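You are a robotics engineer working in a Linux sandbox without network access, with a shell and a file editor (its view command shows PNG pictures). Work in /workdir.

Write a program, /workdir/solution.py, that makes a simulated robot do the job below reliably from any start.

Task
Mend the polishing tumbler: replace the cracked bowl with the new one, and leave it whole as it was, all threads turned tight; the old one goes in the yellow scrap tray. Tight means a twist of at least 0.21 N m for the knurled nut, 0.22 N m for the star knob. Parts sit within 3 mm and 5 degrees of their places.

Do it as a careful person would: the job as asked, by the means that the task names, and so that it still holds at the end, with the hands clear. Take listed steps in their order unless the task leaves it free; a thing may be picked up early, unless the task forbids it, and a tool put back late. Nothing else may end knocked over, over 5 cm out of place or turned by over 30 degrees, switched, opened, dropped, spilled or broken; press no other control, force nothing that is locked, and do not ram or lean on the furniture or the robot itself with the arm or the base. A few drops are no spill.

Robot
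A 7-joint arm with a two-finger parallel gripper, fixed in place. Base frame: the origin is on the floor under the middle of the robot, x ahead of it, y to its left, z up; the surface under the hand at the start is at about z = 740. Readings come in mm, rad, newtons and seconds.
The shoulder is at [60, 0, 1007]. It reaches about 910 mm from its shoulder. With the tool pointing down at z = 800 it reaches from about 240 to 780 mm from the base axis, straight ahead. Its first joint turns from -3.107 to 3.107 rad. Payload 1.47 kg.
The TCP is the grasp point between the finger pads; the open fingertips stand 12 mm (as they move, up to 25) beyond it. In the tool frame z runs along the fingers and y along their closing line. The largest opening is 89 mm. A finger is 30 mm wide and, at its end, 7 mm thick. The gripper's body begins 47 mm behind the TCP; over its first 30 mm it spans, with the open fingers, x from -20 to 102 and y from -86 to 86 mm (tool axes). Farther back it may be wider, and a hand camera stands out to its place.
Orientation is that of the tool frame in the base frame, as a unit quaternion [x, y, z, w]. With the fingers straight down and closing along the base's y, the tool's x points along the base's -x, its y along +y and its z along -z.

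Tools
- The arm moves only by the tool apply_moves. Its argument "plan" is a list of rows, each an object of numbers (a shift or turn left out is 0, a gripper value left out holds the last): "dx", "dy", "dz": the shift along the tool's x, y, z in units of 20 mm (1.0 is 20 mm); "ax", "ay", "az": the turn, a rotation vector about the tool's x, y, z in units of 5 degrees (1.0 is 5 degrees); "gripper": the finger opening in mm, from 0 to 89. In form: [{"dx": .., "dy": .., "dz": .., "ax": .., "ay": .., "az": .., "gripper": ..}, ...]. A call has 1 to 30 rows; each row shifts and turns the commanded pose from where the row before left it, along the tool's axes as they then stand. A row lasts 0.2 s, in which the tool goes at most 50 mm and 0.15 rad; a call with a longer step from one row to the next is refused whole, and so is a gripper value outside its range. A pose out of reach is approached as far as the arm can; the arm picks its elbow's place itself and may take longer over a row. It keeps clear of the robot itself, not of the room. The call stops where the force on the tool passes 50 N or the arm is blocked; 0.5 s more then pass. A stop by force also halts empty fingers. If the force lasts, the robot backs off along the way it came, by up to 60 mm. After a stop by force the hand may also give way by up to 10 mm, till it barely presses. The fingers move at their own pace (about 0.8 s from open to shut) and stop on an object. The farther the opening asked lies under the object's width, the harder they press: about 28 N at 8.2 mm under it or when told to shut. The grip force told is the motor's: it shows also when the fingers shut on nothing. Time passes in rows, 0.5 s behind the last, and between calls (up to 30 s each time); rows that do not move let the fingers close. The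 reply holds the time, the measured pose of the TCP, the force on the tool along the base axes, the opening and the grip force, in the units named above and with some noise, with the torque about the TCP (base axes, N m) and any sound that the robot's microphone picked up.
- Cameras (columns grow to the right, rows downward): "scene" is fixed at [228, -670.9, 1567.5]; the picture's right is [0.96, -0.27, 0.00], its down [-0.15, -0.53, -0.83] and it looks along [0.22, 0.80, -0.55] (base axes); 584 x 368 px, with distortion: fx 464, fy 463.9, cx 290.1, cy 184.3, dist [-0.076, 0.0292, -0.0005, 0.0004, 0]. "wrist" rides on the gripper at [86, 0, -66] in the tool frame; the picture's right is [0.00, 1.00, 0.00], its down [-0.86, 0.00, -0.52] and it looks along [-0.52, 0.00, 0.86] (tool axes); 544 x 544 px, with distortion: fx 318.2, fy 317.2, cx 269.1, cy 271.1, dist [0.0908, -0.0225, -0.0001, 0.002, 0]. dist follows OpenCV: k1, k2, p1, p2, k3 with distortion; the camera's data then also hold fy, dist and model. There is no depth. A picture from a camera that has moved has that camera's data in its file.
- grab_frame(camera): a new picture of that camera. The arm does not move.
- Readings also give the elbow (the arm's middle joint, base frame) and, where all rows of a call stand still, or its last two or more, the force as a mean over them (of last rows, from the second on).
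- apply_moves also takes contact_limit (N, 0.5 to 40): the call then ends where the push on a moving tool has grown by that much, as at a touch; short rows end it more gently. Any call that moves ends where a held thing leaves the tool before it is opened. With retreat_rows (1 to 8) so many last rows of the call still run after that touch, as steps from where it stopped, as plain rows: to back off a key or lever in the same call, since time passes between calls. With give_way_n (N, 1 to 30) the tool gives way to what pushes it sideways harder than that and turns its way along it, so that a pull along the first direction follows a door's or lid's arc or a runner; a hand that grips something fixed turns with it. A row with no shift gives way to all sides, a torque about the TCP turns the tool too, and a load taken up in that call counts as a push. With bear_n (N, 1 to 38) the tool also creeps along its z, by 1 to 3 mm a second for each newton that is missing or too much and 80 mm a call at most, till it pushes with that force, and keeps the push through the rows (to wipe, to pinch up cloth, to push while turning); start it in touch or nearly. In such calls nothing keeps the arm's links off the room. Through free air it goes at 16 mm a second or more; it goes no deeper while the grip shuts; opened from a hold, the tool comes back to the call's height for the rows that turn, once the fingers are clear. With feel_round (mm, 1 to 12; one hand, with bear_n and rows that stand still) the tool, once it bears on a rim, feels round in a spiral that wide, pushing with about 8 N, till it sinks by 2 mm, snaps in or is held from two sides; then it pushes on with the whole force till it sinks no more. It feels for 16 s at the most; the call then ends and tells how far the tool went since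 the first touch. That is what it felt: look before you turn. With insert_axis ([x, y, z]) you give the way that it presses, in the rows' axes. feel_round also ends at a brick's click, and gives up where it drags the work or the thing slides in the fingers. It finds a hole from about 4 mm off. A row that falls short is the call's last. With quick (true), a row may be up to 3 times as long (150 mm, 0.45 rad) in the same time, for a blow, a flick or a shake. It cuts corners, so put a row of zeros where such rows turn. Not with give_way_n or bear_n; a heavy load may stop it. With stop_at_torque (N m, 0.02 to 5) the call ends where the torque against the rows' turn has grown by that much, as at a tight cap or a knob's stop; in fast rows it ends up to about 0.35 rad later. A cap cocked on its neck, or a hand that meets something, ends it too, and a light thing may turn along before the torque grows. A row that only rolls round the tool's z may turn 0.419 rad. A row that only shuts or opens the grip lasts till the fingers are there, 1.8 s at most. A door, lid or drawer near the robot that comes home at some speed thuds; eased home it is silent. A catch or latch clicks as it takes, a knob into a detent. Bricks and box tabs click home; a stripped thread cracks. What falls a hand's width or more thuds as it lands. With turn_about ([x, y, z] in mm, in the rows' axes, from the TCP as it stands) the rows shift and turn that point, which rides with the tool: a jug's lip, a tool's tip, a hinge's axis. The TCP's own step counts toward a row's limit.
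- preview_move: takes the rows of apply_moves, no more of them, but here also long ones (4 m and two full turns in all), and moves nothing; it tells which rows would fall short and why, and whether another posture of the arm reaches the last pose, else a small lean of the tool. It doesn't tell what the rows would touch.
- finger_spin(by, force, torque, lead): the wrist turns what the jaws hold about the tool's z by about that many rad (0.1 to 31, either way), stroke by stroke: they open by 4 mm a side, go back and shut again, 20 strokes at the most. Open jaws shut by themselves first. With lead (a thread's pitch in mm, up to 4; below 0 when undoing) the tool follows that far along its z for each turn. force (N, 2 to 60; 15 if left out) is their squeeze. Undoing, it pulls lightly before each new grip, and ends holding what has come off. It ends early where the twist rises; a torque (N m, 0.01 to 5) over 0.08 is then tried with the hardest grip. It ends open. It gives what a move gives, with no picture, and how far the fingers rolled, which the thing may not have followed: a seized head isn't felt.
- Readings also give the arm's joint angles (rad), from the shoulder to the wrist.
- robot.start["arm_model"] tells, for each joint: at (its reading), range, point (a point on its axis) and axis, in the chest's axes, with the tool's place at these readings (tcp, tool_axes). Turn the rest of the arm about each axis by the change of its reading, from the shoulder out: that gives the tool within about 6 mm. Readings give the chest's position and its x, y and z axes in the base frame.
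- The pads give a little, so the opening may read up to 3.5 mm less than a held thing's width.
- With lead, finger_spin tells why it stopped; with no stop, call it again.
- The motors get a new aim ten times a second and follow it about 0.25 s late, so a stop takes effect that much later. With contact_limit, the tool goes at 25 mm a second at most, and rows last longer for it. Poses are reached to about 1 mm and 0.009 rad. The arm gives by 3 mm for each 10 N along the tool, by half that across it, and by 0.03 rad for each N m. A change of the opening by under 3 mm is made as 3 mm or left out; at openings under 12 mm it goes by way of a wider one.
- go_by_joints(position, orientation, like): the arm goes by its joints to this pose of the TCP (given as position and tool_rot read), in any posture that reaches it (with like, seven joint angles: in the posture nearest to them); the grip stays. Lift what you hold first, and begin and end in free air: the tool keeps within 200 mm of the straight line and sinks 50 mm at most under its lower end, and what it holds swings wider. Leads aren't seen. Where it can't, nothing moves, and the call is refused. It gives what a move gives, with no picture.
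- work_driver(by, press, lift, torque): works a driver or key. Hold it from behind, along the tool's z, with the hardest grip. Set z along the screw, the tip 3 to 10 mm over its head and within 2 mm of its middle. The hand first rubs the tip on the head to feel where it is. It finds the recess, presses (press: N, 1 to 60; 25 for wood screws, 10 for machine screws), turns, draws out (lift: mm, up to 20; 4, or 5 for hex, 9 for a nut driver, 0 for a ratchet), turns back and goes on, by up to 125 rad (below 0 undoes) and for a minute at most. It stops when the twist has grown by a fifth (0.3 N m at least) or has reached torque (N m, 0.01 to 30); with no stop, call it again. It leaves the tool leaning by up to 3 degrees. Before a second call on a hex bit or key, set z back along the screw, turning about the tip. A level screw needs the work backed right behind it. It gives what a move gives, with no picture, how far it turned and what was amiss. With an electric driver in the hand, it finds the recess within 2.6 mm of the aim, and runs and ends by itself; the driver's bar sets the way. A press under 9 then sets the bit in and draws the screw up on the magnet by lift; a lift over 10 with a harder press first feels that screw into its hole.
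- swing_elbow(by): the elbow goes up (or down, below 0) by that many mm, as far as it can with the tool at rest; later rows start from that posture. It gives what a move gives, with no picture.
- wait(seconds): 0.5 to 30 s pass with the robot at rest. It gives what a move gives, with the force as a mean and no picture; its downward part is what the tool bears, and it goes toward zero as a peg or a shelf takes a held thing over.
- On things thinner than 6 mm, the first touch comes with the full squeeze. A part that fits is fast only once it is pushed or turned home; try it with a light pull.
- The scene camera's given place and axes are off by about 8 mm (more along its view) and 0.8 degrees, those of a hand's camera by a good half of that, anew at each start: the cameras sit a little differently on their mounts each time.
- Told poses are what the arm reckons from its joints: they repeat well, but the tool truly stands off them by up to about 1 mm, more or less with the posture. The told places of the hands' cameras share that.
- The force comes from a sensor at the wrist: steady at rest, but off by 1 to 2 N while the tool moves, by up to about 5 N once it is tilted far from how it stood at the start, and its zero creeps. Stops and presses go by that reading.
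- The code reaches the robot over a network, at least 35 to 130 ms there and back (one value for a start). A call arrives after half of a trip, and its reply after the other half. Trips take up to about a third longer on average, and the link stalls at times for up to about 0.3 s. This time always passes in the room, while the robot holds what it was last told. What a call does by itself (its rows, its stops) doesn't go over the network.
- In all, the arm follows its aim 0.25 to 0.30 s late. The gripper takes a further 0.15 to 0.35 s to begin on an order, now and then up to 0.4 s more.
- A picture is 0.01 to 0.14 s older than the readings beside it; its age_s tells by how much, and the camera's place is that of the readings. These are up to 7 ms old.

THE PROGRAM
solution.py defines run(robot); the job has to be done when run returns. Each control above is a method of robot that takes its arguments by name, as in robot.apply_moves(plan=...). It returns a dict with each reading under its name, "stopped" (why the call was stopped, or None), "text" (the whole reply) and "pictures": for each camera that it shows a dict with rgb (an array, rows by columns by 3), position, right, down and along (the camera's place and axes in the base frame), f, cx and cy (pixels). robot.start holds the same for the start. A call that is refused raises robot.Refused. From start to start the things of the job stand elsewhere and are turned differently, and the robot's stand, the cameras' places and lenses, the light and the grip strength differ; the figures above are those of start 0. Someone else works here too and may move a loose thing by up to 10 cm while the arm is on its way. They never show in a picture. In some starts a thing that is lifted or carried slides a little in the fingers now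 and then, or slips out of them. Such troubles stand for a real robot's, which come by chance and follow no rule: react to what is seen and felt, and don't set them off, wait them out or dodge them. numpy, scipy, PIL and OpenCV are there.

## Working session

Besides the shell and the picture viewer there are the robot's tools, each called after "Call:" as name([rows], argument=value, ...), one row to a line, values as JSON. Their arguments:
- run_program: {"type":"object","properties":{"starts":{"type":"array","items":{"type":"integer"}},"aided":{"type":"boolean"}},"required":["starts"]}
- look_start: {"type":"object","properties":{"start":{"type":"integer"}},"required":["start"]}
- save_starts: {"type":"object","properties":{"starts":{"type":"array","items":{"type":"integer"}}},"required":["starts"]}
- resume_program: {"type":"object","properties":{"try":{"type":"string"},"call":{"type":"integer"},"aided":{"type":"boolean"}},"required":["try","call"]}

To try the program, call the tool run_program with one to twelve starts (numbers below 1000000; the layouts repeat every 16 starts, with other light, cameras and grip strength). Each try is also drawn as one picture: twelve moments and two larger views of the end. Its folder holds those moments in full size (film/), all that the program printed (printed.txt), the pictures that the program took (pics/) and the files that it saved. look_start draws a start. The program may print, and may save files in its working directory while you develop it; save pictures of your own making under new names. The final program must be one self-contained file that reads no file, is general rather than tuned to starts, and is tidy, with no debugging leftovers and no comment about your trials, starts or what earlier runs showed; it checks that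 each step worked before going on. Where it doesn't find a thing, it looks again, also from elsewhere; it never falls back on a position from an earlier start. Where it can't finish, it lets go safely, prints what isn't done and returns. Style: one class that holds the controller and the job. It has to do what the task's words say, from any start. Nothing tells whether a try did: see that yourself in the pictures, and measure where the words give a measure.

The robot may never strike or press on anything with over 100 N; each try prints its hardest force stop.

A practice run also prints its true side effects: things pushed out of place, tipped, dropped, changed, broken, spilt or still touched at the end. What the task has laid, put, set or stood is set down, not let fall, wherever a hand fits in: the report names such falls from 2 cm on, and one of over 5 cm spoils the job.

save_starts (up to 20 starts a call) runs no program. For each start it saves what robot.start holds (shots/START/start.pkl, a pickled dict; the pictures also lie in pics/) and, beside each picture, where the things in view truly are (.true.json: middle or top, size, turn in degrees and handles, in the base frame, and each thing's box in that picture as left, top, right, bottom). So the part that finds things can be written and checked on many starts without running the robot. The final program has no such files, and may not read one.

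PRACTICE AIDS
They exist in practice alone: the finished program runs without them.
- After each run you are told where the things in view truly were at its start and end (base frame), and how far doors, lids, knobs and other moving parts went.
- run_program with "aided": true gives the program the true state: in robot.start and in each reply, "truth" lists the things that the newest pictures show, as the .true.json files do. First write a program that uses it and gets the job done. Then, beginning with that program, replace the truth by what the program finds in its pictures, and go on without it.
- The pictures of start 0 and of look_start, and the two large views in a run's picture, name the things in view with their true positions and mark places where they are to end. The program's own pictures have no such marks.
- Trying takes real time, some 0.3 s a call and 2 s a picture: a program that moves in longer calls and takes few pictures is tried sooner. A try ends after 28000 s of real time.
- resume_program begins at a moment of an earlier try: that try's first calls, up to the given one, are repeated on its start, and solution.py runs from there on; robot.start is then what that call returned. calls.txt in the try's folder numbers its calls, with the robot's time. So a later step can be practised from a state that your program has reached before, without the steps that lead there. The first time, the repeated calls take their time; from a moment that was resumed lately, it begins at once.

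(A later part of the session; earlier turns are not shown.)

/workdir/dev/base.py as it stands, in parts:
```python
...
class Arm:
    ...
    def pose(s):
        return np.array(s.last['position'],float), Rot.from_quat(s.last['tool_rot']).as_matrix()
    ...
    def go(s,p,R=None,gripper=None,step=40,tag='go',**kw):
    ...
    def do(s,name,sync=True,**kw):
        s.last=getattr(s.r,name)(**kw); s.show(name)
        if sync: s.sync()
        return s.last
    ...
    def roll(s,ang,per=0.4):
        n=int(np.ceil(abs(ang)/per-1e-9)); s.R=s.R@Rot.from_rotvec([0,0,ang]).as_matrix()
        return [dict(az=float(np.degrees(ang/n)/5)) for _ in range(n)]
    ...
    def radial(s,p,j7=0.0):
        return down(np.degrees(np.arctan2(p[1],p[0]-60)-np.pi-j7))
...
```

```bash
cd /workdir; for r in runs/009* runs/010*; do grep -v '^go\|^grip\|^time_s\|^posi\|^tool_rot\|^joint\|^chest\|^elbow\|^ft_\|^finger_gap\|^grip_f' $r/printed.txt | sed 's/err .*F \[/F [/; s/\[38.0, 38.0, 20.0\]//' | cut -c1-200; done
```

```text
   T star knob [509.0, 336.0, 941.0]  [931.0, 951.0] yaw -91.0 tilt 0
undo as found [-0.19, -0.33, -0.32, -0.27, -0.21, -0.15, -0.11, -0.06, -0.03, -0.03, -0.03, -0.02, -0.01, -0.02] j7 -0.969 36.7
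   T star knob [509.0, 336.0, 941.0]  [931.0, 951.0] yaw -40.0 tilt 0
finger_spin 32.6 [508.1, 335.8, 957.5] F [-0.1, 0.3, 0.1] T [-0.04, 0.0, 0.0] g 54.7 0.0 j7 -0.731 the twist at the wrist rose to the torque asked for 
      fingers rolled: 0.698 
      strokes: 2
mean force: [-0.08, 0.44, 0.12]
fingers rolled: 0.698
strokes: 2
stopped: the twist at the wrist rose to the torque asked for
   T star knob [509.0, 336.0, 941.0]  [931.0, 951.0] yaw -89.0 tilt 0
run 33.6 [508.3, 335.6, 957.3] F [0.0, 0.4, 0.3] T [-0.06, 0.01, 0.01] g 54.7 0.2 j7 -0.014 
undo [-0.26, -0.29, -0.3, -0.25, -0.19, -0.13, -0.08, -0.05, -0.02, -0.02, -0.01, -0.01] j7 -0.833 36.7
   T star knob [509.0, 336.0, 941.0]  [931.0, 951.0] yaw -47.0 tilt 0
run 45.2 [508.2, 335.8, 957.7] F [0.4, 0.3, 0.2] T [-0.03, 0.06, 0.0] g 36.7 27.8 j7 -1.124 
slow 0.1 48.8 [508.1, 335.8, 957.5] F [0.2, 0.4, 0.2] T [-0.05, 0.04, -0.1] g 36.7 27.9 j7 -0.494 stopped in row 12: the torque grew by the amount asked; the commanded 
stopped in row 12: the torque grew by the amount asked; the commanded pose is now the measured one
   T star knob [509.0, 336.0, 941.0]  [931.0, 951.0] yaw -67.0 tilt 0
slow 0.2 50.4 [508.1, 335.8, 957.5] F [-0.1, 0.3, 0.0] T [-0.02, 0.0, -0.18] g 36.7 27.5 j7 -0.354 stopped in row 3: the torque grew by the amount asked; the commanded p
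stopped in row 3: the torque grew by the amount asked; the commanded pose is now the measured one
   T star knob [509.0, 336.0, 941.0]  [931.0, 951.0] yaw -75.0 tilt 0
slow 0.3 51.9 [508.1, 335.8, 957.5] F [-0.3, 0.5, -0.2] T [-0.02, 0.0, -0.25] g 36.7 28.0 j7 -0.222 stopped in row 3: the torque grew by the amount asked; the commanded p
stopped in row 3: the torque grew by the amount asked; the commanded pose is now the measured one
   T star knob [509.0, 336.0, 941.0]  [931.0, 951.0] yaw -83.0 tilt 0
slow 0.3 53.0 [508.1, 335.8, 957.5] F [0.0, 0.6, -0.1] T [-0.04, 0.06, -0.28] g 36.7 28.2 j7 -0.175 stopped in row 3: the torque grew by the amount asked; the commanded p
stopped in row 3: the torque grew by the amount asked; the commanded pose is now the measured one
   T star knob [509.0, 336.0, 941.0]  [931.0, 951.0] yaw -86.0 tilt 0
run 56.5 [508.2, 335.8, 957.7] F [-0.3, 0.3, 0.2] T [-0.05, 0.02, 0.01] g 38.1 28.1 j7 -0.99 
over [0.42, 0.34, 0.18, 0.7, 0.64, 0.5, 0.42, 0.29, 0.47, 0.87, 0.54, 0.44] j7 0.171 38.1
   T star knob [508.0, 335.0, 941.0]  [931.0, 951.0] yaw -93.0 tilt 0
over [0.33, 0.18, 0.76, 0.59, 0.5, 0.38, 0.22, 0.63, 0.64, 0.52, 0.33, 0.44] j7 1.346 37.1
   T star knob [508.0, 336.0, 941.0]  [931.0, 951.0] yaw -113.0 tilt 0
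   T knurled nut [509.0, 336.0, 892.0] [28.0, 28.0, 16.0] [884.0, 900.0] yaw -91.0 tilt 0
undo as found [-0.11, -0.27, -0.34, -0.29, -0.28, -0.22, -0.17, -0.11, -0.05, -0.03, -0.03, -0.03, -0.04, -0.03] j7 -0.934 27.2
   T knurled nut [509.0, 336.0, 892.0] [28.0, 28.0, 16.0] [884.0, 900.0] yaw -44.0 tilt 0
finger_spin 157.7 [508.3, 336.8, 909.5] F [-0.3, -0.1, -0.2] T [0.01, -0.03, 0.01] g 41.1 0.1 j7 -0.71 the twist at the wrist rose to the torque asked for 
      fingers rolled: 0.524 
      strokes: 2
mean force: [-0.26, 0.08, -0.13]
fingers rolled: 0.524
strokes: 2
stopped: the twist at the wrist rose to the torque asked for
   T knurled nut [509.0, 336.0, 892.0] [28.0, 28.0, 16.0] [884.0, 900.0] yaw -86.0 tilt 0
run 158.7 [508.6, 336.2, 910.1] F [0.1, 0.4, 0.0] T [-0.05, 0.03, 0.0] g 41.1 0.0 j7 -0.023 
undo [-0.09, -0.18, -0.33, -0.3, -0.22, -0.17, -0.12, -0.06, -0.03, -0.01, -0.01, -0.01] j7 -0.829 27.2
   T knurled nut [509.0, 336.0, 892.0] [28.0, 28.0, 16.0] [884.0, 900.0] yaw -50.0 tilt 0
run 170.3 [508.3, 336.4, 909.5] F [-0.4, 0.5, 0.0] T [-0.07, 0.02, 0.01] g 27.2 27.7 j7 -1.119 
slow 0.1 173.3 [508.6, 336.4, 909.4] F [0.0, 0.1, 0.1] T [-0.03, 0.01, -0.12] g 27.2 28.2 j7 -0.492 stopped in row 12: the torque grew by the amount asked; the commanded 
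stopped in row 12: the torque grew by the amount asked; the commanded pose is now the measured one
   T knurled nut [509.0, 336.0, 892.0] [28.0, 28.0, 16.0] [884.0, 900.0] yaw -69.0 tilt 0
slow 0.2 174.6 [508.6, 336.3, 909.4] F [0.0, 0.6, 0.3] T [-0.04, 0.06, -0.14] g 27.2 27.8 j7 -0.393 stopped in row 3: the torque grew by the amount asked; the commanded p
stopped in row 3: the torque grew by the amount asked; the commanded pose is now the measured one
   T knurled nut [509.0, 336.0, 892.0] [28.0, 28.0, 16.0] [884.0, 900.0] yaw -75.0 tilt 0
slow 0.3 176.0 [508.8, 336.5, 909.4] F [0.1, 0.3, -0.1] T [-0.04, -0.01, -0.17] g 26.9 27.7 j7 -0.269 stopped in row 3: the torque grew by the amount asked; the commanded p
stopped in row 3: the torque grew by the amount asked; the commanded pose is now the measured one
   T knurled nut [509.0, 336.0, 892.0] [28.0, 28.0, 16.0] [884.0, 900.0] yaw -81.0 tilt 0
slow 0.3 177.1 [508.9, 336.5, 909.3] F [0.0, 0.6, 0.1] T [-0.06, 0.01, -0.29] g 26.9 27.7 j7 -0.22 stopped in row 3: the torque grew by the amount asked; the commanded p
stopped in row 3: the torque grew by the amount asked; the commanded pose is now the measured one
   T knurled nut [509.0, 336.0, 892.0] [28.0, 28.0, 16.0] [884.0, 900.0] yaw -84.0 tilt 0
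run 179.9 [508.4, 336.2, 909.5] F [-2.1, -1.0, 0.3] T [0.0, 0.06, 0.02] g 27.9 28.0 j7 -0.977 
over [0.18, 0.04, 0.31, 0.36, 0.36, 0.26, 0.19, 0.11, 0.24, 0.47, 0.28, 0.22] j7 0.169 27.9
   T knurled nut [509.0, 336.0, 892.0] [28.0, 28.0, 16.0] [884.0, 900.0] yaw -91.0 tilt 0
over [0.13, 0.17, 0.39, 0.31, 0.23, 0.16, 0.08, 0.38, 0.3, 0.27, 0.18, 0.1] j7 1.333 27.5
   T knurled nut [509.0, 336.0, 892.0] [28.0, 28.0, 16.0] [884.0, 900.0] yaw -91.0 tilt 0
```

```bash
cd /workdir; cat dev/base.py > solution.py; cat >> solution.py <<'EOF'
import pickle
def run(robot):
    a=Arm(robot); log=[]
    def shot(tag):
        a.last=robot.apply_moves(plan=[{}])
        r=robot.grab_frame(camera='wrist')
        pic=dict(r['pictures']['wrist']); pic['jpg']=cv2.imencode('.png',pic.pop('rgb'))[1]
        log.append(dict(tag=tag,pic=pic,truth=r.get('truth'),reading={k:v for k,v in a.last.items() if k not in('pictures','truth')}))
        return r
    def polar(az,r,z): return np.array([60+r*np.cos(np.radians(az)),r*np.sin(np.radians(az)),z])
    p=polar(20,450,1230)
    a.do('go_by_joints',position=list(p),orientation=list(Rot.from_matrix(a.radial(p,1.57)).as_quat()),like=[0.35,0.3,0,1.0,0,1.5,1.57])
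    print(a.last['joint angles'])
    shot('s0')
    p=polar(50,450,1230); a.go(p,a.radial(p,1.57)); shot('s1')
    p=polar(62,450,1230); a.go(p,a.radial(p,1.57)); a.run(a.roll(-3.14)); shot('s2')
    C=[np.array(t['centre'][:2]) for l in log for t in l['truth'] if t['name']=='star knob'][0]
    u=(C-[60,0])/np.linalg.norm(C-[60,0]); v=np.array([-u[1],u[0]])
    G=C-70*u
    a.go([*G,1060],a.radial(G,-1.57)); shot('c0')
    a.go([*C,1005],a.radial(C,-2.2)); shot('c1')
    for i in range(3):
        a.run(a.roll(1.466)); shot('c%d'%(i+2))
    G=C-45*u
    a.go([*G,985],a.radial(G,1.57)); shot('c5')
    a.go([*C,990],a.radial(C,1.57),gripper=20); shot('c6')
    a.go([*C,965],contact_limit=3); shot('touch')
    a.go([*C,990])
    for k in range(4):
        tgt=np.array([*(C+np.random.randn(2)*2),985.0]); a.go(tgt+[0,0,8],tag='pre'); 
        a.go(tgt,tag='x'); e=[np.round(a.pose()[0]-tgt,1)]
        for j in range(4):
            a.go(a.p+0.7*(tgt-a.pose()[0]),tag='x'); e.append(np.round(a.pose()[0]-tgt,1))
        print('SETTLE',*e)
    pickle.dump(log,open('log.pkl','wb'))
EOF
```

```text
(no output)
```

Call:
run_program(starts=[0,1,2,3,4,5,6,7,8,9,10,11], aided=true)

```text
start 0: the program ran to its end; ended at 52 s after 59 calls; force stops 0; side effects: none; picture: runs/011_start0/film.png
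truly, at the start (base frame, mm): tumbler base middle [509.0, 336.0, 843.0], turned -91.0 degrees; new bowl middle [489.0, 541.0, 775.0], turned -52.0 degrees; tumbler lid middle [509.0, 336.0, 907.0], turned -91.0 degrees; red fibre washer middle [509.0, 336.0, 928.0], turned -91.0 degrees; star knob middle [509.0, 336.0, 941.0], turned -91.0 degrees; cracked bowl middle [509.0, 336.0, 860.0], turned -91.0 degrees; yellow scrap tray top [560.0, 126.0, 744.0], turned 92.0 degrees; ribbed washer rest middle [388.0, 110.0, 746.0], turned -90.0 degrees
truly, at the end (base frame, mm): tumbler base middle [509.0, 336.0, 843.0], turned -91.0 degrees; new bowl middle [489.0, 541.0, 775.0], turned -52.0 degrees; tumbler lid middle [509.0, 336.0, 907.0], turned -91.0 degrees; red fibre washer middle [509.0, 336.0, 928.0], turned -91.0 degrees; star knob middle [509.0, 336.0, 941.0], turned -91.0 degrees; cracked bowl middle [509.0, 336.0, 860.0], turned -91.0 degrees; yellow scrap tray top [560.0, 126.0, 744.0], turned 92.0 degrees; yellow scrap tray middle [560.0, 126.0, 752.0], turned -88.0 degrees; tumbler leaflet middle [799.0, 307.0, 873.0], turned -86.0 degrees; ribbed washer rest middle [388.0, 110.0, 746.0], turned -90.0 degrees; bore cleaner bottle middle [622.0, 724.0, 790.0], turned -90.0 degrees
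.1] [ 0.1 -0.2 -1. ] [-0.  -0.1  0. ]
pre 38.4 [506.6, 336.3, 992.3] err [-0.8  0.3 -0.7] [0. 0. 0.] F [0.0, 0.5, -0.3] T [-0.07, 0.0, 0.01] g 19.7 0.1 j7 1.559 
x 39.1 [506.9, 335.5, 985.0] err [-0.5 -0.5  0. ] [0. 0. 0.] F [-0.3, 0.2, 0.2] T [-0.02, -0.03, 0.01] g 19.7 0.1 j7 1.557 
x 39.9 [507.1, 336.2, 985.0] err [-0.6 -0.2  0. ] [0. 0. 0.] F [0.1, 0.2, 0.2] T [-0.02, 0.03, 0.01] g 19.7 0.0 j7 1.557 
x 40.7 [507.1, 336.1, 984.9] err [-0.8 -0.1 -0.1] [0. 0. 0.] F [0.1, 0.3, 0.1] T [-0.03, 0.03, 0.01] g 19.7 0.0 j7 1.557 
x 41.5 [508.1, 335.8, 985.2] err [ 0.  -0.4  0.1] [0. 0. 0.] F [0.3, 0.2, 0.1] T [-0.02, 0.04, 0.01] g 19.7 0.1 j7 1.555 
x 42.3 [507.0, 336.1, 985.0] err [-0.6 -0.2  0.1] [0. 0. 0.] F [0.2, 0.2, -0.1] T [-0.03, 0.04, 0.01] g 19.7 0.0 j7 1.557 
SETTLE [-0.5 -0.5  0. ] [-0.3  0.2  0. ] [-0.3  0.1 -0.1] [ 0.7 -0.2  0.2] [-0.4  0.1  0. ]
pre 43.0 [509.3, 334.7, 993.1] err [ 0.  -0.6  0.1] [0. 0. 0.] F [0.4, 0.0, 0.2] T [0.01, 0.07, 0.0] g 19.7 0.0 j7 1.553 
x 43.8 [508.9, 335.2, 984.8] err [-0.4 -0.1 -0.2] [0. 0. 0.] F [0.1, 0.2, 0.1] T [-0.03, 0.02, 0.01] g 19.7 0.1 j7 1.553 
x 44.6 [508.8, 335.1, 985.0] err [-0.8 -0.3 -0.1] [0. 0. 0.] F [0.2, 0.4, 0.1] T [-0.06, 0.04, 0.01] g 19.7 0.0 j7 1.553 
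x 45.4 [508.8, 335.1, 985.0] err [-1.1 -0.4 -0.1] [0. 0. 0.] F [0.0, 0.4, 0.1] T [-0.05, 0.01, 0.01] g 19.7 0.1 j7 1.553 
x 46.2 [510.4, 335.7, 984.6] err [ 0.1  0.  -0.5] [0. 0. 0.] F [0.1, 0.3, 0.1] T [-0.03, 0.02, 0.0] g 19.7 0.0 j7 1.553 
x 47.0 [509.1, 335.2, 985.2] err [-0.4 -0.2 -0.2] [0. 0. 0.] F [0.0, 0.2, 0.1] T [-0.02, 0.0, 0.01] g 19.7 0.1 j7 1.553 
SETTLE [-0.4 -0.1 -0.2] [-0.5 -0.2  0. ] [-0.5 -0.2  0. ] [ 1.1  0.4 -0.4] [-0.2 -0.1  0.2]
pre 47.7 [507.8, 338.6, 993.1] err [-0.8 -0.2  0.1] [0. 0. 0.] F [0.3, 0.2, -0.2] T [-0.02, 0.05, 0.0] g 19.7 0.1 j7 1.56 
x 48.5 [508.2, 338.7, 984.9] err [-0.4 -0.1 -0.1] [0. 0. 0.] F [0.2, 0.0, 0.5] T [0.01, 0.03, 0.0] g 19.7 0.1 j7 1.56 
x 49.3 [508.2, 338.6, 984.8] err [-0.6 -0.3 -0.3] [0. 0. 0.] F [0.2, 0.1, 0.2] T [0.0, 0.03, 0.01] g 19.7 0.0 j7 1.56 
x 50.1 [508.2, 338.7, 984.8] err [-0.9 -0.3 -0.4] [0. 0. 0.] F [0.2, 0.2, 0.2] T [-0.02, 0.03, 0.0] g 19.7 0.0 j7 1.56 
x 51.0 [509.3, 339.4, 985.1] err [-0.   0.3 -0.2] [0. 0. 0.] F [0.2, 0.2, 0.1] T [-0.04, 0.03, 0.0] g 19.7 0.0 j7 1.56 
x 52.0 [508.3, 338.5, 985.4] err [-0.5 -0.2  0.1] [0. 0. 0.] F [0.1, 0.4, -0.2] T [-0.05, 0.03, 0.0] g 19.7 0.0 j7 1.56 
SETTLE [-0.4 -0.1 -0.1] [-0.4 -0.2 -0.2] [-0.4 -0.1 -0.2] [0.7 0.6 0.1] [-0.3 -0.3  0.4]

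start 1: the program ran to its end; ended at 55 s after 59 calls; force stops 0; side effects: none; picture: runs/011_start1/film.png
truly, at the start (base frame, mm): tumbler base middle [635.0, 314.0, 843.0], turned -122.0 degrees; new bowl middle [478.0, 546.0, 775.0], turned -110.0 degrees; tumbler lid middle [635.0, 314.0, 907.0], turned -122.0 degrees; red fibre washer middle [635.0, 314.0, 928.0], turned -122.0 degrees; star knob middle [635.0, 314.0, 941.0], turned -122.0 degrees; cracked bowl middle [635.0, 314.0, 860.0], turned -122.0 degrees; yellow scrap tray top [598.0, 95.0, 744.0], turned 90.0 degrees
truly, at the end (base frame, mm): tumbler base middle [635.0, 314.0, 843.0], turned -122.0 degrees; new bowl middle [478.0, 546.0, 775.0], turned -110.0 degrees; tumbler lid middle [635.0, 314.0, 907.0], turned -122.0 degrees; red fibre washer middle [635.0, 314.0, 928.0], turned -122.0 degrees; star knob middle [635.0, 314.0, 941.0], turned -122.0 degrees; cracked bowl middle [635.0, 314.0, 860.0], turned -122.0 degrees; yellow scrap tray top [598.0, 95.0, 744.0], turned 90.0 degrees; tumbler leaflet middle [883.0, 342.0, 873.0], turned -91.0 degrees; yellow scrap tray middle [598.0, 95.0, 752.0], turned -90.0 degrees; ribbed washer rest middle [438.0, 110.0, 746.0], turned -90.0 degrees
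3] T [0.0, 0.02, 0.0] g 19.9 0.0 j7 1.436 
x 42.2 [635.9, 316.9, 985.5] err [-0.5  0.   0.5] [ 0.1 -0.1  0. ] F [0.0, 0.1, -0.2] T [-0.01, 0.01, 0.01] g 19.9 0.0 j7 1.433 
x 43.0 [636.0, 316.6, 985.1] err [-0.8 -0.2  0.5] [ 0.1  0.1 -0. ] F [-0.2, 0.2, -0.4] T [-0.03, -0.04, 0.01] g 19.9 0.0 j7 1.433 
x 43.8 [636.5, 317.2, 984.1] err [-0.6  0.2 -0.5] [ 0.1  0.1 -0. ] F [-0.1, 0.0, -0.5] T [0.01, -0.01, 0.0] g 19.9 0.1 j7 1.433 
x 44.5 [636.7, 317.3, 985.5] err [-0.4  0.5  0.3] [ 0.1  0.1 -0. ] F [0.0, 0.0, -0.1] T [0.0, 0.0, 0.01] g 19.9 0.0 j7 1.433 
x 45.3 [636.7, 317.2, 984.5] err [-0.2  0.7 -0.4] [ 0.1  0.1 -0. ] F [0.1, 0.2, -0.3] T [-0.02, 0.0, 0.0] g 19.9 0.0 j7 1.433 
SETTLE [-0.5  0.   0.5] [-0.4 -0.3  0.1] [ 0.1  0.3 -0.9] [0.3 0.4 0.5] [ 0.3  0.3 -0.5]
pre 46.1 [638.3, 314.0, 992.6] err [-0.4  0.6 -0.4] [ 0.1  0.1 -0. ] F [0.4, 0.0, -0.4] T [0.01, 0.06, 0.01] g 19.9 0.1 j7 1.431 
x 46.8 [638.5, 313.7, 985.5] err [-0.2  0.3  0.5] [ 0.1 -0.1  0. ] F [-0.1, 0.2, -0.3] T [-0.03, -0.01, 0.01] g 19.9 0.1 j7 1.428 
x 47.6 [638.4, 313.6, 985.1] err [-0.4  0.4  0.5] [ 0.1  0.1 -0. ] F [-0.1, 0.2, -0.3] T [-0.03, -0.02, 0.01] g 19.9 0.1 j7 1.428 
x 48.4 [638.7, 313.7, 984.1] err [-0.3  0.6 -0.5] [ 0.1  0.1 -0. ] F [0.2, 0.3, -0.1] T [-0.03, 0.03, 0.01] g 19.9 0.0 j7 1.428 
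x 49.1 [638.6, 313.5, 985.4] err [-0.4  0.6  0.2] [ 0.1  0.1 -0. ] F [0.1, 0.2, -0.4] T [-0.02, 0.01, 0.0] g 19.9 0.2 j7 1.428 
x 49.9 [638.6, 313.6, 985.2] err [-0.5  0.8  0.3] [ 0.1  0.1 -0. ] F [0.1, 0.3, -0.3] T [-0.03, 0.02, 0.0] g 19.9 0.1 j7 1.428 
SETTLE [-0.2  0.3  0.5] [-0.3  0.2  0.1] [ 0.   0.3 -0.9] [-0.1  0.1  0.4] [-0.1  0.2  0.2]
pre 50.7 [632.0, 315.7, 992.5] err [-0.3  0.1 -0.5] [0. 0. 0.] F [0.2, 0.0, -0.5] T [0.02, 0.03, 0.0] g 19.9 0.0 j7 1.435 
x 51.5 [631.9, 315.5, 985.6] err [-0.4 -0.1  0.6] [ 0.1  0.1 -0. ] F [0.0, -0.2, -0.2] T [0.03, 0.01, 0.01] g 19.9 0.0 j7 1.433 
x 52.2 [631.8, 315.8, 984.0] err [-0.9  0.2 -0.6] [ 0.1  0.1 -0. ] F [0.1, 0.3, -0.3] T [-0.04, 0.03, 0.0] g 19.9 0.0 j7 1.431 
x 53.0 [632.6, 315.2, 985.4] err [-0.4 -0.2  0.1] [ 0.1  0.1 -0. ] F [0.3, 0.3, -0.3] T [-0.02, 0.04, 0.01] g 19.9 0.0 j7 1.431 
x 53.8 [632.8, 316.2, 984.8] err [-0.1  0.5 -0.2] [ 0.1  0.1 -0. ] F [0.0, 0.3, -0.4] T [-0.03, 0.01, 0.02] g 19.9 0.0 j7 1.433 
x 54.5 [631.9, 315.3, 985.4] err [-0.6  0.   0.3] [ 0.1 -0.1  0. ] F [0.1, 0.3, -0.3] T [-0.04, 0.0, 0.0] g 19.9 0.1 j7 1.433 
SETTLE [-0.4 -0.1  0.6] [-0.5  0.2 -1. ] [ 0.3 -0.4  0.4] [ 0.5  0.6 -0.2] [-0.4 -0.3  0.4]

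start 2: the program ran to its end; ended at 52 s after 59 calls; force stops 0; side effects: none; picture: runs/011_start2/film.png
truly, at the start (base frame, mm): tumbler base middle [482.0, 486.0, 843.0], turned -91.0 degrees; new bowl middle [441.0, 677.0, 775.0], turned -95.0 degrees; tumbler lid middle [482.0, 486.0, 907.0], turned -91.0 degrees; red fibre washer middle [482.0, 486.0, 928.0], turned -91.0 degrees; star knob middle [482.0, 486.0, 941.0], turned -91.0 degrees; cracked bowl middle [482.0, 486.0, 860.0], turned -91.0 degrees; ribbed washer rest middle [388.0, 260.0, 746.0], turned -90.0 degrees
truly, at the end (base frame, mm): tumbler base middle [482.0, 486.0, 843.0], turned -91.0 degrees; new bowl middle [441.0, 677.0, 775.0], turned -95.0 degrees; tumbler lid middle [482.0, 486.0, 907.0], turned -91.0 degrees; red fibre washer middle [482.0, 486.0, 928.0], turned -91.0 degrees; star knob middle [482.0, 486.0, 941.0], turned -91.0 degrees; cracked bowl middle [482.0, 486.0, 860.0], turned -91.0 degrees; yellow scrap tray middle [541.0, 258.0, 752.0], turned -97.0 degrees; ribbed washer rest middle [388.0, 260.0, 746.0], turned -90.0 degrees; tumbler leaflet middle [839.0, 500.0, 873.0], turned -99.0 degrees
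 F [0.0, 0.1, 0.1] T [-0.01, 0.0, -0.01] g 19.7 0.1 j7 1.485 
x 39.5 [483.3, 484.9, 985.1] err [-0.7  0.1  0.1] [0. 0. 0.] F [-0.4, 0.3, 0.2] T [-0.05, -0.06, 0.0] g 19.7 0.1 j7 1.484 
x 40.3 [484.4, 485.2, 985.3] err [-0.1  0.5  0.4] [ 0.1 -0.1  0. ] F [-0.3, 0.3, 0.3] T [-0.04, -0.05, -0.01] g 19.7 0.0 j7 1.484 
x 41.1 [484.0, 485.1, 985.2] err [-0.2  0.7  0.5] [ 0.1 -0.1  0. ] F [0.0, 0.4, 0.7] T [-0.05, -0.01, 0.0] g 19.7 0.0 j7 1.484 
x 41.9 [484.0, 485.1, 984.6] err [-0.2  0.9  0. ] [ 0.1 -0.1  0. ] F [-0.2, 0.2, 0.3] T [-0.03, -0.02, 0.0] g 19.7 0.2 j7 1.484 
x 42.7 [484.0, 485.1, 984.7] err [-0.2  1.1 -0.2] [ 0.1 -0.1  0. ] F [-0.1, 0.2, 0.4] T [-0.04, -0.01, 0.0] g 19.7 0.0 j7 1.484 
SETTLE [-0.7  0.1  0.1] [0.4 0.4 0.3] [0.  0.3 0.2] [ 0.   0.3 -0.4] [ 0.   0.3 -0.3]
pre 43.4 [485.0, 486.5, 992.6] err [-0.5 -0.2 -0.4] [ 0.1 -0.1  0. ] F [0.0, 0.1, 0.2] T [-0.03, 0.0, -0.01] g 19.7 0.2 j7 1.485 
x 44.2 [485.2, 487.0, 985.2] err [-0.3  0.3  0.2] [0. 0. 0.] F [0.0, 0.0, -0.1] T [-0.01, -0.01, 0.0] g 19.7 0.0 j7 1.485 
x 45.0 [485.3, 486.9, 985.3] err [-0.4  0.5  0.4] [ 0.1 -0.1  0. ] F [-0.1, -0.1, 0.0] T [0.01, -0.02, 0.0] g 19.7 0.0 j7 1.485 
x 45.8 [485.3, 487.0, 985.3] err [-0.5  0.7  0.6] [ 0.1 -0.1  0. ] F [0.0, -0.1, -0.1] T [0.01, -0.01, 0.0] g 19.7 0.0 j7 1.485 
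x 46.5 [485.5, 486.1, 984.1] err [-0.4  0.1 -0.3] [ 0.1 -0.1  0. ] F [-0.2, 0.1, 0.1] T [-0.02, -0.04, 0.0] g 19.7 0.0 j7 1.484 
x 47.3 [485.0, 487.0, 985.2] err [-0.9  0.6  0.1] [ 0.1 -0.1  0. ] F [-0.3, 0.2, 0.1] T [-0.04, -0.06, 0.0] g 19.7 0.0 j7 1.485 
SETTLE [-0.3  0.3  0.2] [-0.2  0.2  0.3] [-0.2  0.3  0.3] [ 0.  -0.6 -0.9] [-0.5  0.3  0.2]
pre 48.1 [479.2, 482.3, 991.4] err [-1.2  0.4 -1.6] [0. 0. 0.] F [-0.3, 0.2, -0.1] T [-0.04, -0.05, 0.0] g 19.7 0.0 j7 1.487 
x 48.9 [479.6, 482.4, 984.9] err [-0.8  0.5 -0.1] [ 0.1 -0.1  0. ] F [-0.2, 0.0, 0.3] T [-0.01, -0.03, 0.0] g 19.7 0.1 j7 1.485 
x 49.7 [481.0, 481.6, 985.2] err [-0.   0.1  0.1] [ 0.1 -0.1  0. ] F [0.0, 0.0, 0.2] T [0.0, -0.01, 0.0] g 19.7 0.1 j7 1.484 
x 50.6 [480.2, 481.7, 984.9] err [-0.4  0.  -0. ] [0. 0. 0.] F [-0.4, 0.0, 0.1] T [-0.01, -0.05, 0.0] g 19.7 0.0 j7 1.485 
x 51.4 [480.7, 482.6, 985.4] err [-0.1  0.8  0.4] [ 0.1 -0.1  0. ] F [-0.2, -0.1, 0.0] T [0.02, -0.03, 0.0] g 19.7 0.1 j7 1.485 
x 52.2 [480.1, 481.3, 985.2] err [-0.5  0.   0.5] [ 0.1 -0.1  0. ] F [-0.5, 0.1, 0.2] T [-0.02, -0.07, 0.0] g 19.7 0.0 j7 1.485 
SETTLE [-0.8  0.5 -0.1] [ 0.6 -0.3  0.2] [-0.2 -0.2 -0.1] [0.3 0.7 0.4] [-0.3 -0.6  0.2]

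start 3: the program ran to its end; ended at 53 s after 59 calls; force stops 0; side effects: none; picture: runs/011_start3/film.png
truly, at the start (base frame, mm): tumbler base middle [368.0, 365.0, 843.0], turned -108.0 degrees; new bowl middle [345.0, 557.0, 775.0], turned -88.0 degrees; tumbler lid middle [368.0, 365.0, 907.0], turned -108.0 degrees; red fibre washer middle [368.0, 365.0, 928.0], turned -108.0 degrees; star knob middle [368.0, 365.0, 941.0], turned -108.0 degrees; cracked bowl middle [368.0, 365.0, 860.0], turned -108.0 degrees; yellow scrap tray top [505.0, 155.0, 744.0], turned 91.0 degrees; ribbed washer rest middle [338.0, 160.0, 746.0], turned -90.0 degrees
truly, at the end (base frame, mm): tumbler base middle [368.0, 365.0, 843.0], turned -108.0 degrees; new bowl middle [345.0, 557.0, 775.0], turned -88.0 degrees; tumbler lid middle [368.0, 365.0, 907.0], turned -108.0 degrees; red fibre washer middle [368.0, 365.0, 928.0], turned -108.0 degrees; star knob middle [368.0, 365.0, 941.0], turned -108.0 degrees; cracked bowl middle [368.0, 365.0, 860.0], turned -108.0 degrees; ribbed washer rest middle [338.0, 160.0, 746.0], turned -90.0 degrees; yellow scrap tray middle [505.0, 155.0, 752.0], turned -89.0 degrees
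 [364.6, 363.8, 992.5] err [ 0.2  0.1 -0.5] [0. 0. 0.] F [0.0, -0.2, 0.1] T [0.03, 0.0, 0.0] g 20.1 0.0 j7 1.576 
x 40.0 [364.1, 363.7, 985.2] err [-0.3 -0.   0.2] [0.  0.  0.1] F [-0.2, 0.0, 0.3] T [0.0, -0.04, 0.02] g 20.1 0.0 j7 1.576 
x 40.9 [364.1, 363.5, 985.2] err [-0.5 -0.3  0.3] [0. 0. 0.] F [-0.1, -0.2, 0.4] T [0.03, -0.03, 0.01] g 20.1 0.2 j7 1.576 
x 41.7 [364.9, 363.9, 985.0] err [ 0.1 -0.   0.3] [0. 0. 0.] F [-0.1, -0.3, 0.3] T [0.04, -0.02, 0.02] g 20.1 0.0 j7 1.576 
x 42.5 [364.9, 363.9, 985.0] err [0.4 0.1 0.3] [0. 0. 0.] F [-0.1, -0.2, 0.3] T [0.03, -0.03, 0.02] g 20.1 0.1 j7 1.576 
x 43.3 [364.1, 363.6, 984.3] err [-0.1 -0.1 -0.4] [0. 0. 0.] F [0.0, -0.4, 0.3] T [0.06, -0.02, 0.02] g 20.1 0.2 j7 1.576 
SETTLE [-0.3 -0.   0.2] [-0.3 -0.2  0.2] [0.5 0.2 0. ] [0.5 0.2 0. ] [-0.3 -0.1 -0.7]
pre 44.2 [364.8, 366.2, 992.9] err [ 0.1 -0.1 -0.1] [0.  0.  0.1] F [-0.2, -0.2, 0.1] T [0.05, -0.04, 0.01] g 20.1 0.0 j7 1.58 
x 45.0 [364.9, 366.2, 984.5] err [ 0.2 -0.1 -0.5] [0.  0.  0.1] F [-0.1, -0.1, 0.6] T [0.03, -0.01, 0.02] g 20.1 0.1 j7 1.581 
x 45.8 [364.9, 366.1, 984.9] err [ 0.3 -0.3 -0.5] [0. 0. 0.] F [0.0, -0.2, 0.6] T [0.04, -0.01, 0.02] g 20.1 0.1 j7 1.581 
x 46.6 [364.9, 366.1, 984.9] err [ 0.5 -0.5 -0.5] [0. 0. 0.] F [-0.2, -0.2, 0.5] T [0.04, -0.04, 0.02] g 20.1 0.1 j7 1.581 
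x 47.5 [364.9, 366.2, 984.9] err [ 0.6 -0.6 -0.6] [0. 0. 0.] F [-0.2, -0.1, 0.6] T [0.04, -0.04, 0.02] g 20.1 0.1 j7 1.581 
x 48.3 [364.3, 367.2, 986.1] err [0.1 0.3 0.5] [0.  0.  0.1] F [0.0, -0.3, 0.4] T [0.05, -0.01, 0.02] g 20.1 0.0 j7 1.583 
SETTLE [ 0.2 -0.1 -0.5] [ 0.2 -0.2 -0.1] [ 0.2 -0.2 -0.1] [ 0.2 -0.1 -0.1] [-0.4  0.9  1.1]
pre 49.1 [366.2, 362.8, 993.1] err [-0.3 -0.4  0.1] [0.  0.  0.1] F [-0.4, -0.5, 0.3] T [0.08, -0.07, 0.01] g 20.1 0.1 j7 1.571 
x 49.9 [366.8, 362.7, 985.3] err [ 0.3 -0.5  0.3] [0.  0.  0.1] F [-0.2, 0.0, 0.8] T [0.01, -0.05, 0.01] g 20.1 0.0 j7 1.573 
x 50.7 [366.1, 363.5, 985.1] err [-0.1 -0.1  0.3] [0.  0.  0.1] F [-0.1, -0.1, 0.4] T [0.03, -0.02, 0.01] g 20.1 0.0 j7 1.574 
x 51.6 [366.2, 363.4, 985.0] err [-0.3 -0.   0.3] [0. 0. 0.] F [0.0, -0.2, 0.4] T [0.04, -0.01, 0.02] g 20.1 0.1 j7 1.574 
x 52.4 [366.2, 363.4, 985.0] err [-0.5  0.1  0.3] [0. 0. 0.] F [-0.1, -0.2, 0.3] T [0.04, -0.03, 0.02] g 20.1 0.0 j7 1.574 
x 53.2 [366.7, 362.4, 985.1] err [-0.1 -0.8  0.4] [0. 0. 0.] F [0.0, -0.1, 0.2] T [0.02, 0.0, 0.01] g 20.1 0.1 j7 1.571 
SETTLE [ 0.3 -0.5  0.3] [-0.4  0.3  0.1] [-0.3  0.2  0. ] [-0.3  0.2  0. ] [ 0.2 -0.8  0.1]

start 4: the program ran to its end; ended at 52 s after 59 calls; force stops 0; side effects: none; picture: runs/011_start4/film.png
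truly, at the start (base frame, mm): tumbler base middle [489.0, 317.0, 843.0], turned -71.0 degrees; new bowl middle [500.0, 550.0, 775.0], turned -80.0 degrees; tumbler lid middle [489.0, 317.0, 907.0], turned -71.0 degrees; red fibre washer middle [489.0, 317.0, 928.0], turned -71.0 degrees; star knob middle [489.0, 317.0, 941.0], turned -71.0 degrees; cracked bowl middle [489.0, 317.0, 860.0], turned -71.0 degrees; yellow scrap tray top [580.0, 108.0, 744.0], turned 90.0 degrees; ribbed washer rest middle [438.0, 110.0, 746.0], turned -90.0 degrees; yellow scrap tray middle [580.0, 108.0, 752.0], turned -90.0 degrees
truly, at the end (base frame, mm): tumbler base middle [489.0, 317.0, 843.0], turned -71.0 degrees; new bowl middle [500.0, 550.0, 775.0], turned -80.0 degrees; tumbler lid middle [489.0, 317.0, 907.0], turned -71.0 degrees; red fibre washer middle [489.0, 317.0, 928.0], turned -71.0 degrees; star knob middle [489.0, 317.0, 941.0], turned -71.0 degrees; cracked bowl middle [489.0, 317.0, 860.0], turned -71.0 degrees; ribbed washer rest middle [438.0, 110.0, 746.0], turned -90.0 degrees; yellow scrap tray middle [580.0, 108.0, 752.0], turned -90.0 degrees; tumbler leaflet middle [857.0, 415.0, 873.0], turned -80.0 degrees
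.0, 317.4, 992.6] err [-0.4 -0.3 -0.4] [0. 0. 0.] F [-0.5, -0.3, -0.6] T [0.05, -0.07, -0.01] g 19.6 0.1 j7 1.592 
x 39.1 [490.2, 317.9, 984.4] err [-0.2  0.2 -0.6] [0. 0. 0.] F [-0.1, -0.2, -0.3] T [0.03, -0.02, -0.01] g 19.6 0.0 j7 1.592 
x 39.9 [490.1, 317.8, 984.7] err [-0.5  0.2 -0.7] [0. 0. 0.] F [-0.1, -0.2, -0.3] T [0.03, -0.03, -0.01] g 19.6 0.0 j7 1.592 
x 40.7 [490.2, 317.8, 984.7] err [-0.6  0.3 -0.9] [0. 0. 0.] F [-0.3, -0.2, -0.2] T [0.03, -0.05, -0.01] g 19.6 0.0 j7 1.592 
x 41.5 [490.9, 317.0, 985.6] err [-0.  -0.4 -0.2] [0. 0. 0.] F [-0.2, -0.4, -0.4] T [0.05, -0.02, 0.0] g 19.6 0.0 j7 1.59 
x 42.3 [490.2, 317.8, 984.7] err [-0.4 -0.1 -0.7] [0. 0. 0.] F [0.0, -0.1, -0.3] T [0.01, -0.01, 0.01] g 19.6 0.1 j7 1.592 
SETTLE [-0.2  0.2 -0.6] [-0.3  0.1 -0.3] [-0.2  0.1 -0.3] [ 0.5 -0.7  0.6] [-0.2  0.1 -0.3]
pre 43.1 [487.3, 316.9, 992.2] err [-0.3  0.2 -0.8] [0. 0. 0.] F [-0.3, -0.2, -0.3] T [0.03, -0.05, 0.0] g 19.6 0.1 j7 1.592 
x 43.9 [486.9, 316.4, 985.0] err [-0.7 -0.3  0. ] [0. 0. 0.] F [0.0, -0.3, -0.6] T [0.04, 0.0, 0.0] g 19.6 0.1 j7 1.592 
x 44.8 [487.6, 317.1, 985.0] err [-0.5  0.1  0. ] [ 0.1 -0.1 -0. ] F [0.2, -0.2, -0.4] T [0.04, 0.03, 0.0] g 19.6 0.1 j7 1.592 
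x 45.6 [487.9, 317.3, 984.9] err [-0.2  0.6 -0.1] [0. 0. 0.] F [0.1, -0.2, -0.7] T [0.03, 0.02, 0.0] g 19.6 0.1 j7 1.592 
x 46.4 [487.3, 315.9, 984.9] err [-0.6 -0.4 -0.2] [0. 0. 0.] F [0.2, -0.1, -0.3] T [0.01, 0.03, -0.01] g 19.6 0.1 j7 1.59 
x 47.3 [487.7, 317.0, 984.8] err [-0.4  0.1 -0.3] [0. 0. 0.] F [0.2, -0.4, -0.2] T [0.05, 0.04, 0.01] g 19.6 0.1 j7 1.592 
SETTLE [-0.7 -0.3  0. ] [0.  0.4 0. ] [ 0.3  0.6 -0.1] [-0.3 -0.8 -0.1] [ 0.1  0.3 -0.2]
pre 48.1 [492.7, 315.5, 991.6] err [-0.3 -0.8 -1.4] [0. 0. 0.] F [-0.5, -0.2, -0.4] T [0.02, -0.07, 0.0] g 19.6 0.0 j7 1.585 
x 48.9 [492.7, 316.6, 984.1] err [-0.3  0.3 -0.9] [0. 0. 0.] F [-0.2, 0.3, -0.2] T [-0.05, -0.03, 0.01] g 19.6 0.2 j7 1.587 
x 49.7 [492.7, 316.6, 984.6] err [-0.5  0.4 -1. ] [0. 0. 0.] F [0.0, 0.2, -0.2] T [-0.04, 0.0, 0.01] g 19.6 0.1 j7 1.587 
x 50.5 [493.6, 315.7, 985.6] err [ 0.2 -0.3 -0.3] [0. 0. 0.] F [-0.2, -0.1, -0.7] T [0.01, -0.04, -0.01] g 19.6 0.0 j7 1.585 
x 51.4 [492.8, 316.7, 984.8] err [-0.1  0.3 -0.7] [0. 0. 0.] F [-0.2, -0.1, -0.3] T [0.0, -0.02, 0.0] g 19.6 0.1 j7 1.587 
x 52.2 [492.9, 316.6, 984.8] err [-0.2  0.4 -0.8] [0. 0. 0.] F [-0.1, 0.0, -0.4] T [0.0, -0.01, 0.0] g 19.6 0.0 j7 1.587 
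SETTLE [-0.3  0.3 -0.9] [-0.3  0.3 -0.4] [ 0.6 -0.6  0.6] [-0.2  0.4 -0.2] [-0.1  0.3 -0.2]

start 5: the program ran to its end; ended at 56 s after 59 calls; force stops 0; side effects: none; picture: runs/011_start5/film.png
truly, at the start (base frame, mm): tumbler base middle [467.0, 520.0, 843.0], turned -106.0 degrees; new bowl middle [451.0, 723.0, 775.0], turned -78.0 degrees; tumbler lid middle [467.0, 520.0, 907.0], turned -106.0 degrees; red fibre washer middle [467.0, 520.0, 928.0], turned -106.0 degrees; star knob middle [467.0, 520.0, 941.0], turned -106.0 degrees; cracked bowl middle [467.0, 520.0, 860.0], turned -106.0 degrees; yellow scrap tray top [552.0, 305.0, 744.0], turned 88.0 degrees
truly, at the end (base frame, mm): tumbler base middle [467.0, 520.0, 843.0], turned -106.0 degrees; new bowl middle [451.0, 723.0, 775.0], turned -78.0 degrees; tumbler lid middle [467.0, 520.0, 907.0], turned -106.0 degrees; red fibre washer middle [467.0, 520.0, 928.0], turned -106.0 degrees; star knob middle [467.0, 520.0, 941.0], turned -106.0 degrees; cracked bowl middle [467.0, 520.0, 860.0], turned -106.0 degrees; ribbed washer rest middle [388.0, 310.0, 746.0], turned -90.0 degrees; yellow scrap tray middle [552.0, 305.0, 752.0], turned -92.0 degrees; tumbler leaflet middle [827.0, 603.0, 873.0], turned -106.0 degrees
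 -0.3, -0.2] T [0.04, -0.02, 0.0] g 20.0 0.1 j7 1.527 
x 41.7 [465.5, 520.1, 985.1] err [-0.9  0.2  0.1] [-0.  -0.1  0. ] F [0.1, 0.0, -0.2] T [0.0, -0.02, 0.0] g 20.0 0.2 j7 1.529 
x 42.6 [466.9, 519.1, 984.6] err [-0.1 -0.7 -0.3] [0. 0. 0.] F [0.0, -0.1, -0.4] T [0.01, -0.01, 0.0] g 20.0 0.0 j7 1.527 
x 43.4 [466.5, 520.2, 985.2] err [-0.2 -0.2 -0. ] [0. 0. 0.] F [0.0, -0.1, -0.3] T [0.01, -0.01, -0.01] g 20.0 0.1 j7 1.527 
x 44.3 [466.5, 520.2, 985.3] err [-0.1  0.   0.2] [0. 0. 0.] F [0.0, -0.1, -0.3] T [0.01, -0.01, 0.0] g 20.0 0.0 j7 1.527 
x 45.1 [466.6, 520.0, 984.5] err [ 0.1  0.  -0.4] [0. 0. 0.] F [0.2, 0.1, -0.5] T [-0.01, 0.02, 0.0] g 20.0 0.2 j7 1.527 
SETTLE [-0.9  0.2  0.1] [ 0.5 -0.8 -0.4] [0.1 0.3 0.2] [0.1 0.3 0.3] [ 0.2  0.1 -0.5]
pre 46.1 [466.7, 515.5, 992.4] err [ 0.2 -0.4 -0.6] [ 0.1 -0.1  0. ] F [0.1, -0.1, -0.5] T [0.0, 0.01, 0.0] g 20.0 0.0 j7 1.524 
x 47.0 [466.6, 516.0, 985.6] err [0.1 0.1 0.6] [ 0.2 -0.2  0. ] F [0.0, 0.1, -0.1] T [-0.02, 0.0, -0.01] g 20.0 0.1 j7 1.524 
x 47.8 [466.2, 515.7, 984.3] err [-0.2 -0.1 -0.3] [ 0.1 -0.1  0. ] F [-0.1, -0.1, -0.2] T [0.01, -0.01, 0.0] g 20.0 0.0 j7 1.524 
x 48.7 [466.2, 515.7, 984.5] err [-0.5 -0.2 -0.6] [ 0.1 -0.1  0. ] F [-0.1, 0.0, -0.2] T [0.01, -0.02, 0.0] g 20.0 0.1 j7 1.524 
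x 49.5 [466.6, 515.8, 985.4] err [-0.3 -0.3 -0. ] [ 0.1 -0.1  0. ] F [-0.1, -0.1, -0.3] T [0.02, -0.02, -0.01] g 20.0 0.1 j7 1.524 
x 50.4 [466.5, 515.7, 985.3] err [-0.3 -0.4  0.2] [ 0.1 -0.1  0. ] F [-0.1, -0.1, -0.3] T [0.03, -0.03, -0.01] g 20.0 0.0 j7 1.524 
SETTLE [0.1 0.1 0.6] [-0.3 -0.2 -0.7] [-0.3 -0.2 -0.5] [ 0.1 -0.1  0.4] [-0.  -0.2  0.3]
pre 51.2 [463.6, 519.6, 992.7] err [-0.1 -0.2 -0.3] [ 0.1 -0.1  0. ] F [0.0, 0.0, -0.5] T [0.0, -0.01, -0.01] g 20.0 0.0 j7 1.532 
x 52.1 [463.5, 519.5, 985.6] err [-0.2 -0.3  0.6] [ 0.2 -0.2  0. ] F [0.0, -0.2, -0.2] T [0.04, -0.01, 0.0] g 20.0 0.1 j7 1.531 
x 53.0 [463.5, 519.3, 985.1] err [-0.3 -0.8  0.5] [ 0.1 -0.1  0. ] F [0.0, -0.1, -0.2] T [0.01, -0.01, 0.0] g 20.0 0.1 j7 1.531 
x 53.8 [463.6, 519.3, 985.1] err [-0.3 -1.2  0.6] [ 0.1 -0.1  0. ] F [-0.1, -0.1, -0.2] T [0.01, -0.02, 0.0] g 20.0 0.1 j7 1.531 
x 54.7 [463.3, 520.6, 984.2] err [-0.6 -0.3 -0.2] [ 0.1 -0.1  0. ] F [0.0, -0.2, -0.3] T [0.03, -0.01, -0.01] g 20.0 0.0 j7 1.532 
x 55.5 [463.9, 519.5, 985.4] err [-0.3 -0.8  0.4] [ 0.1 -0.1  0. ] F [-0.1, 0.0, -0.3] T [0.0, -0.02, -0.01] g 20.0 0.1 j7 1.531 
SETTLE [-0.2 -0.3  0.6] [-0.2 -0.5  0.1] [-0.1 -0.5  0.1] [-0.4  0.8 -0.8] [ 0.2 -0.3  0.4]

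start 6: the program ran to its end; ended at 54 s after 59 calls; force stops 0; side effects: none; picture: runs/011_start6/film.png
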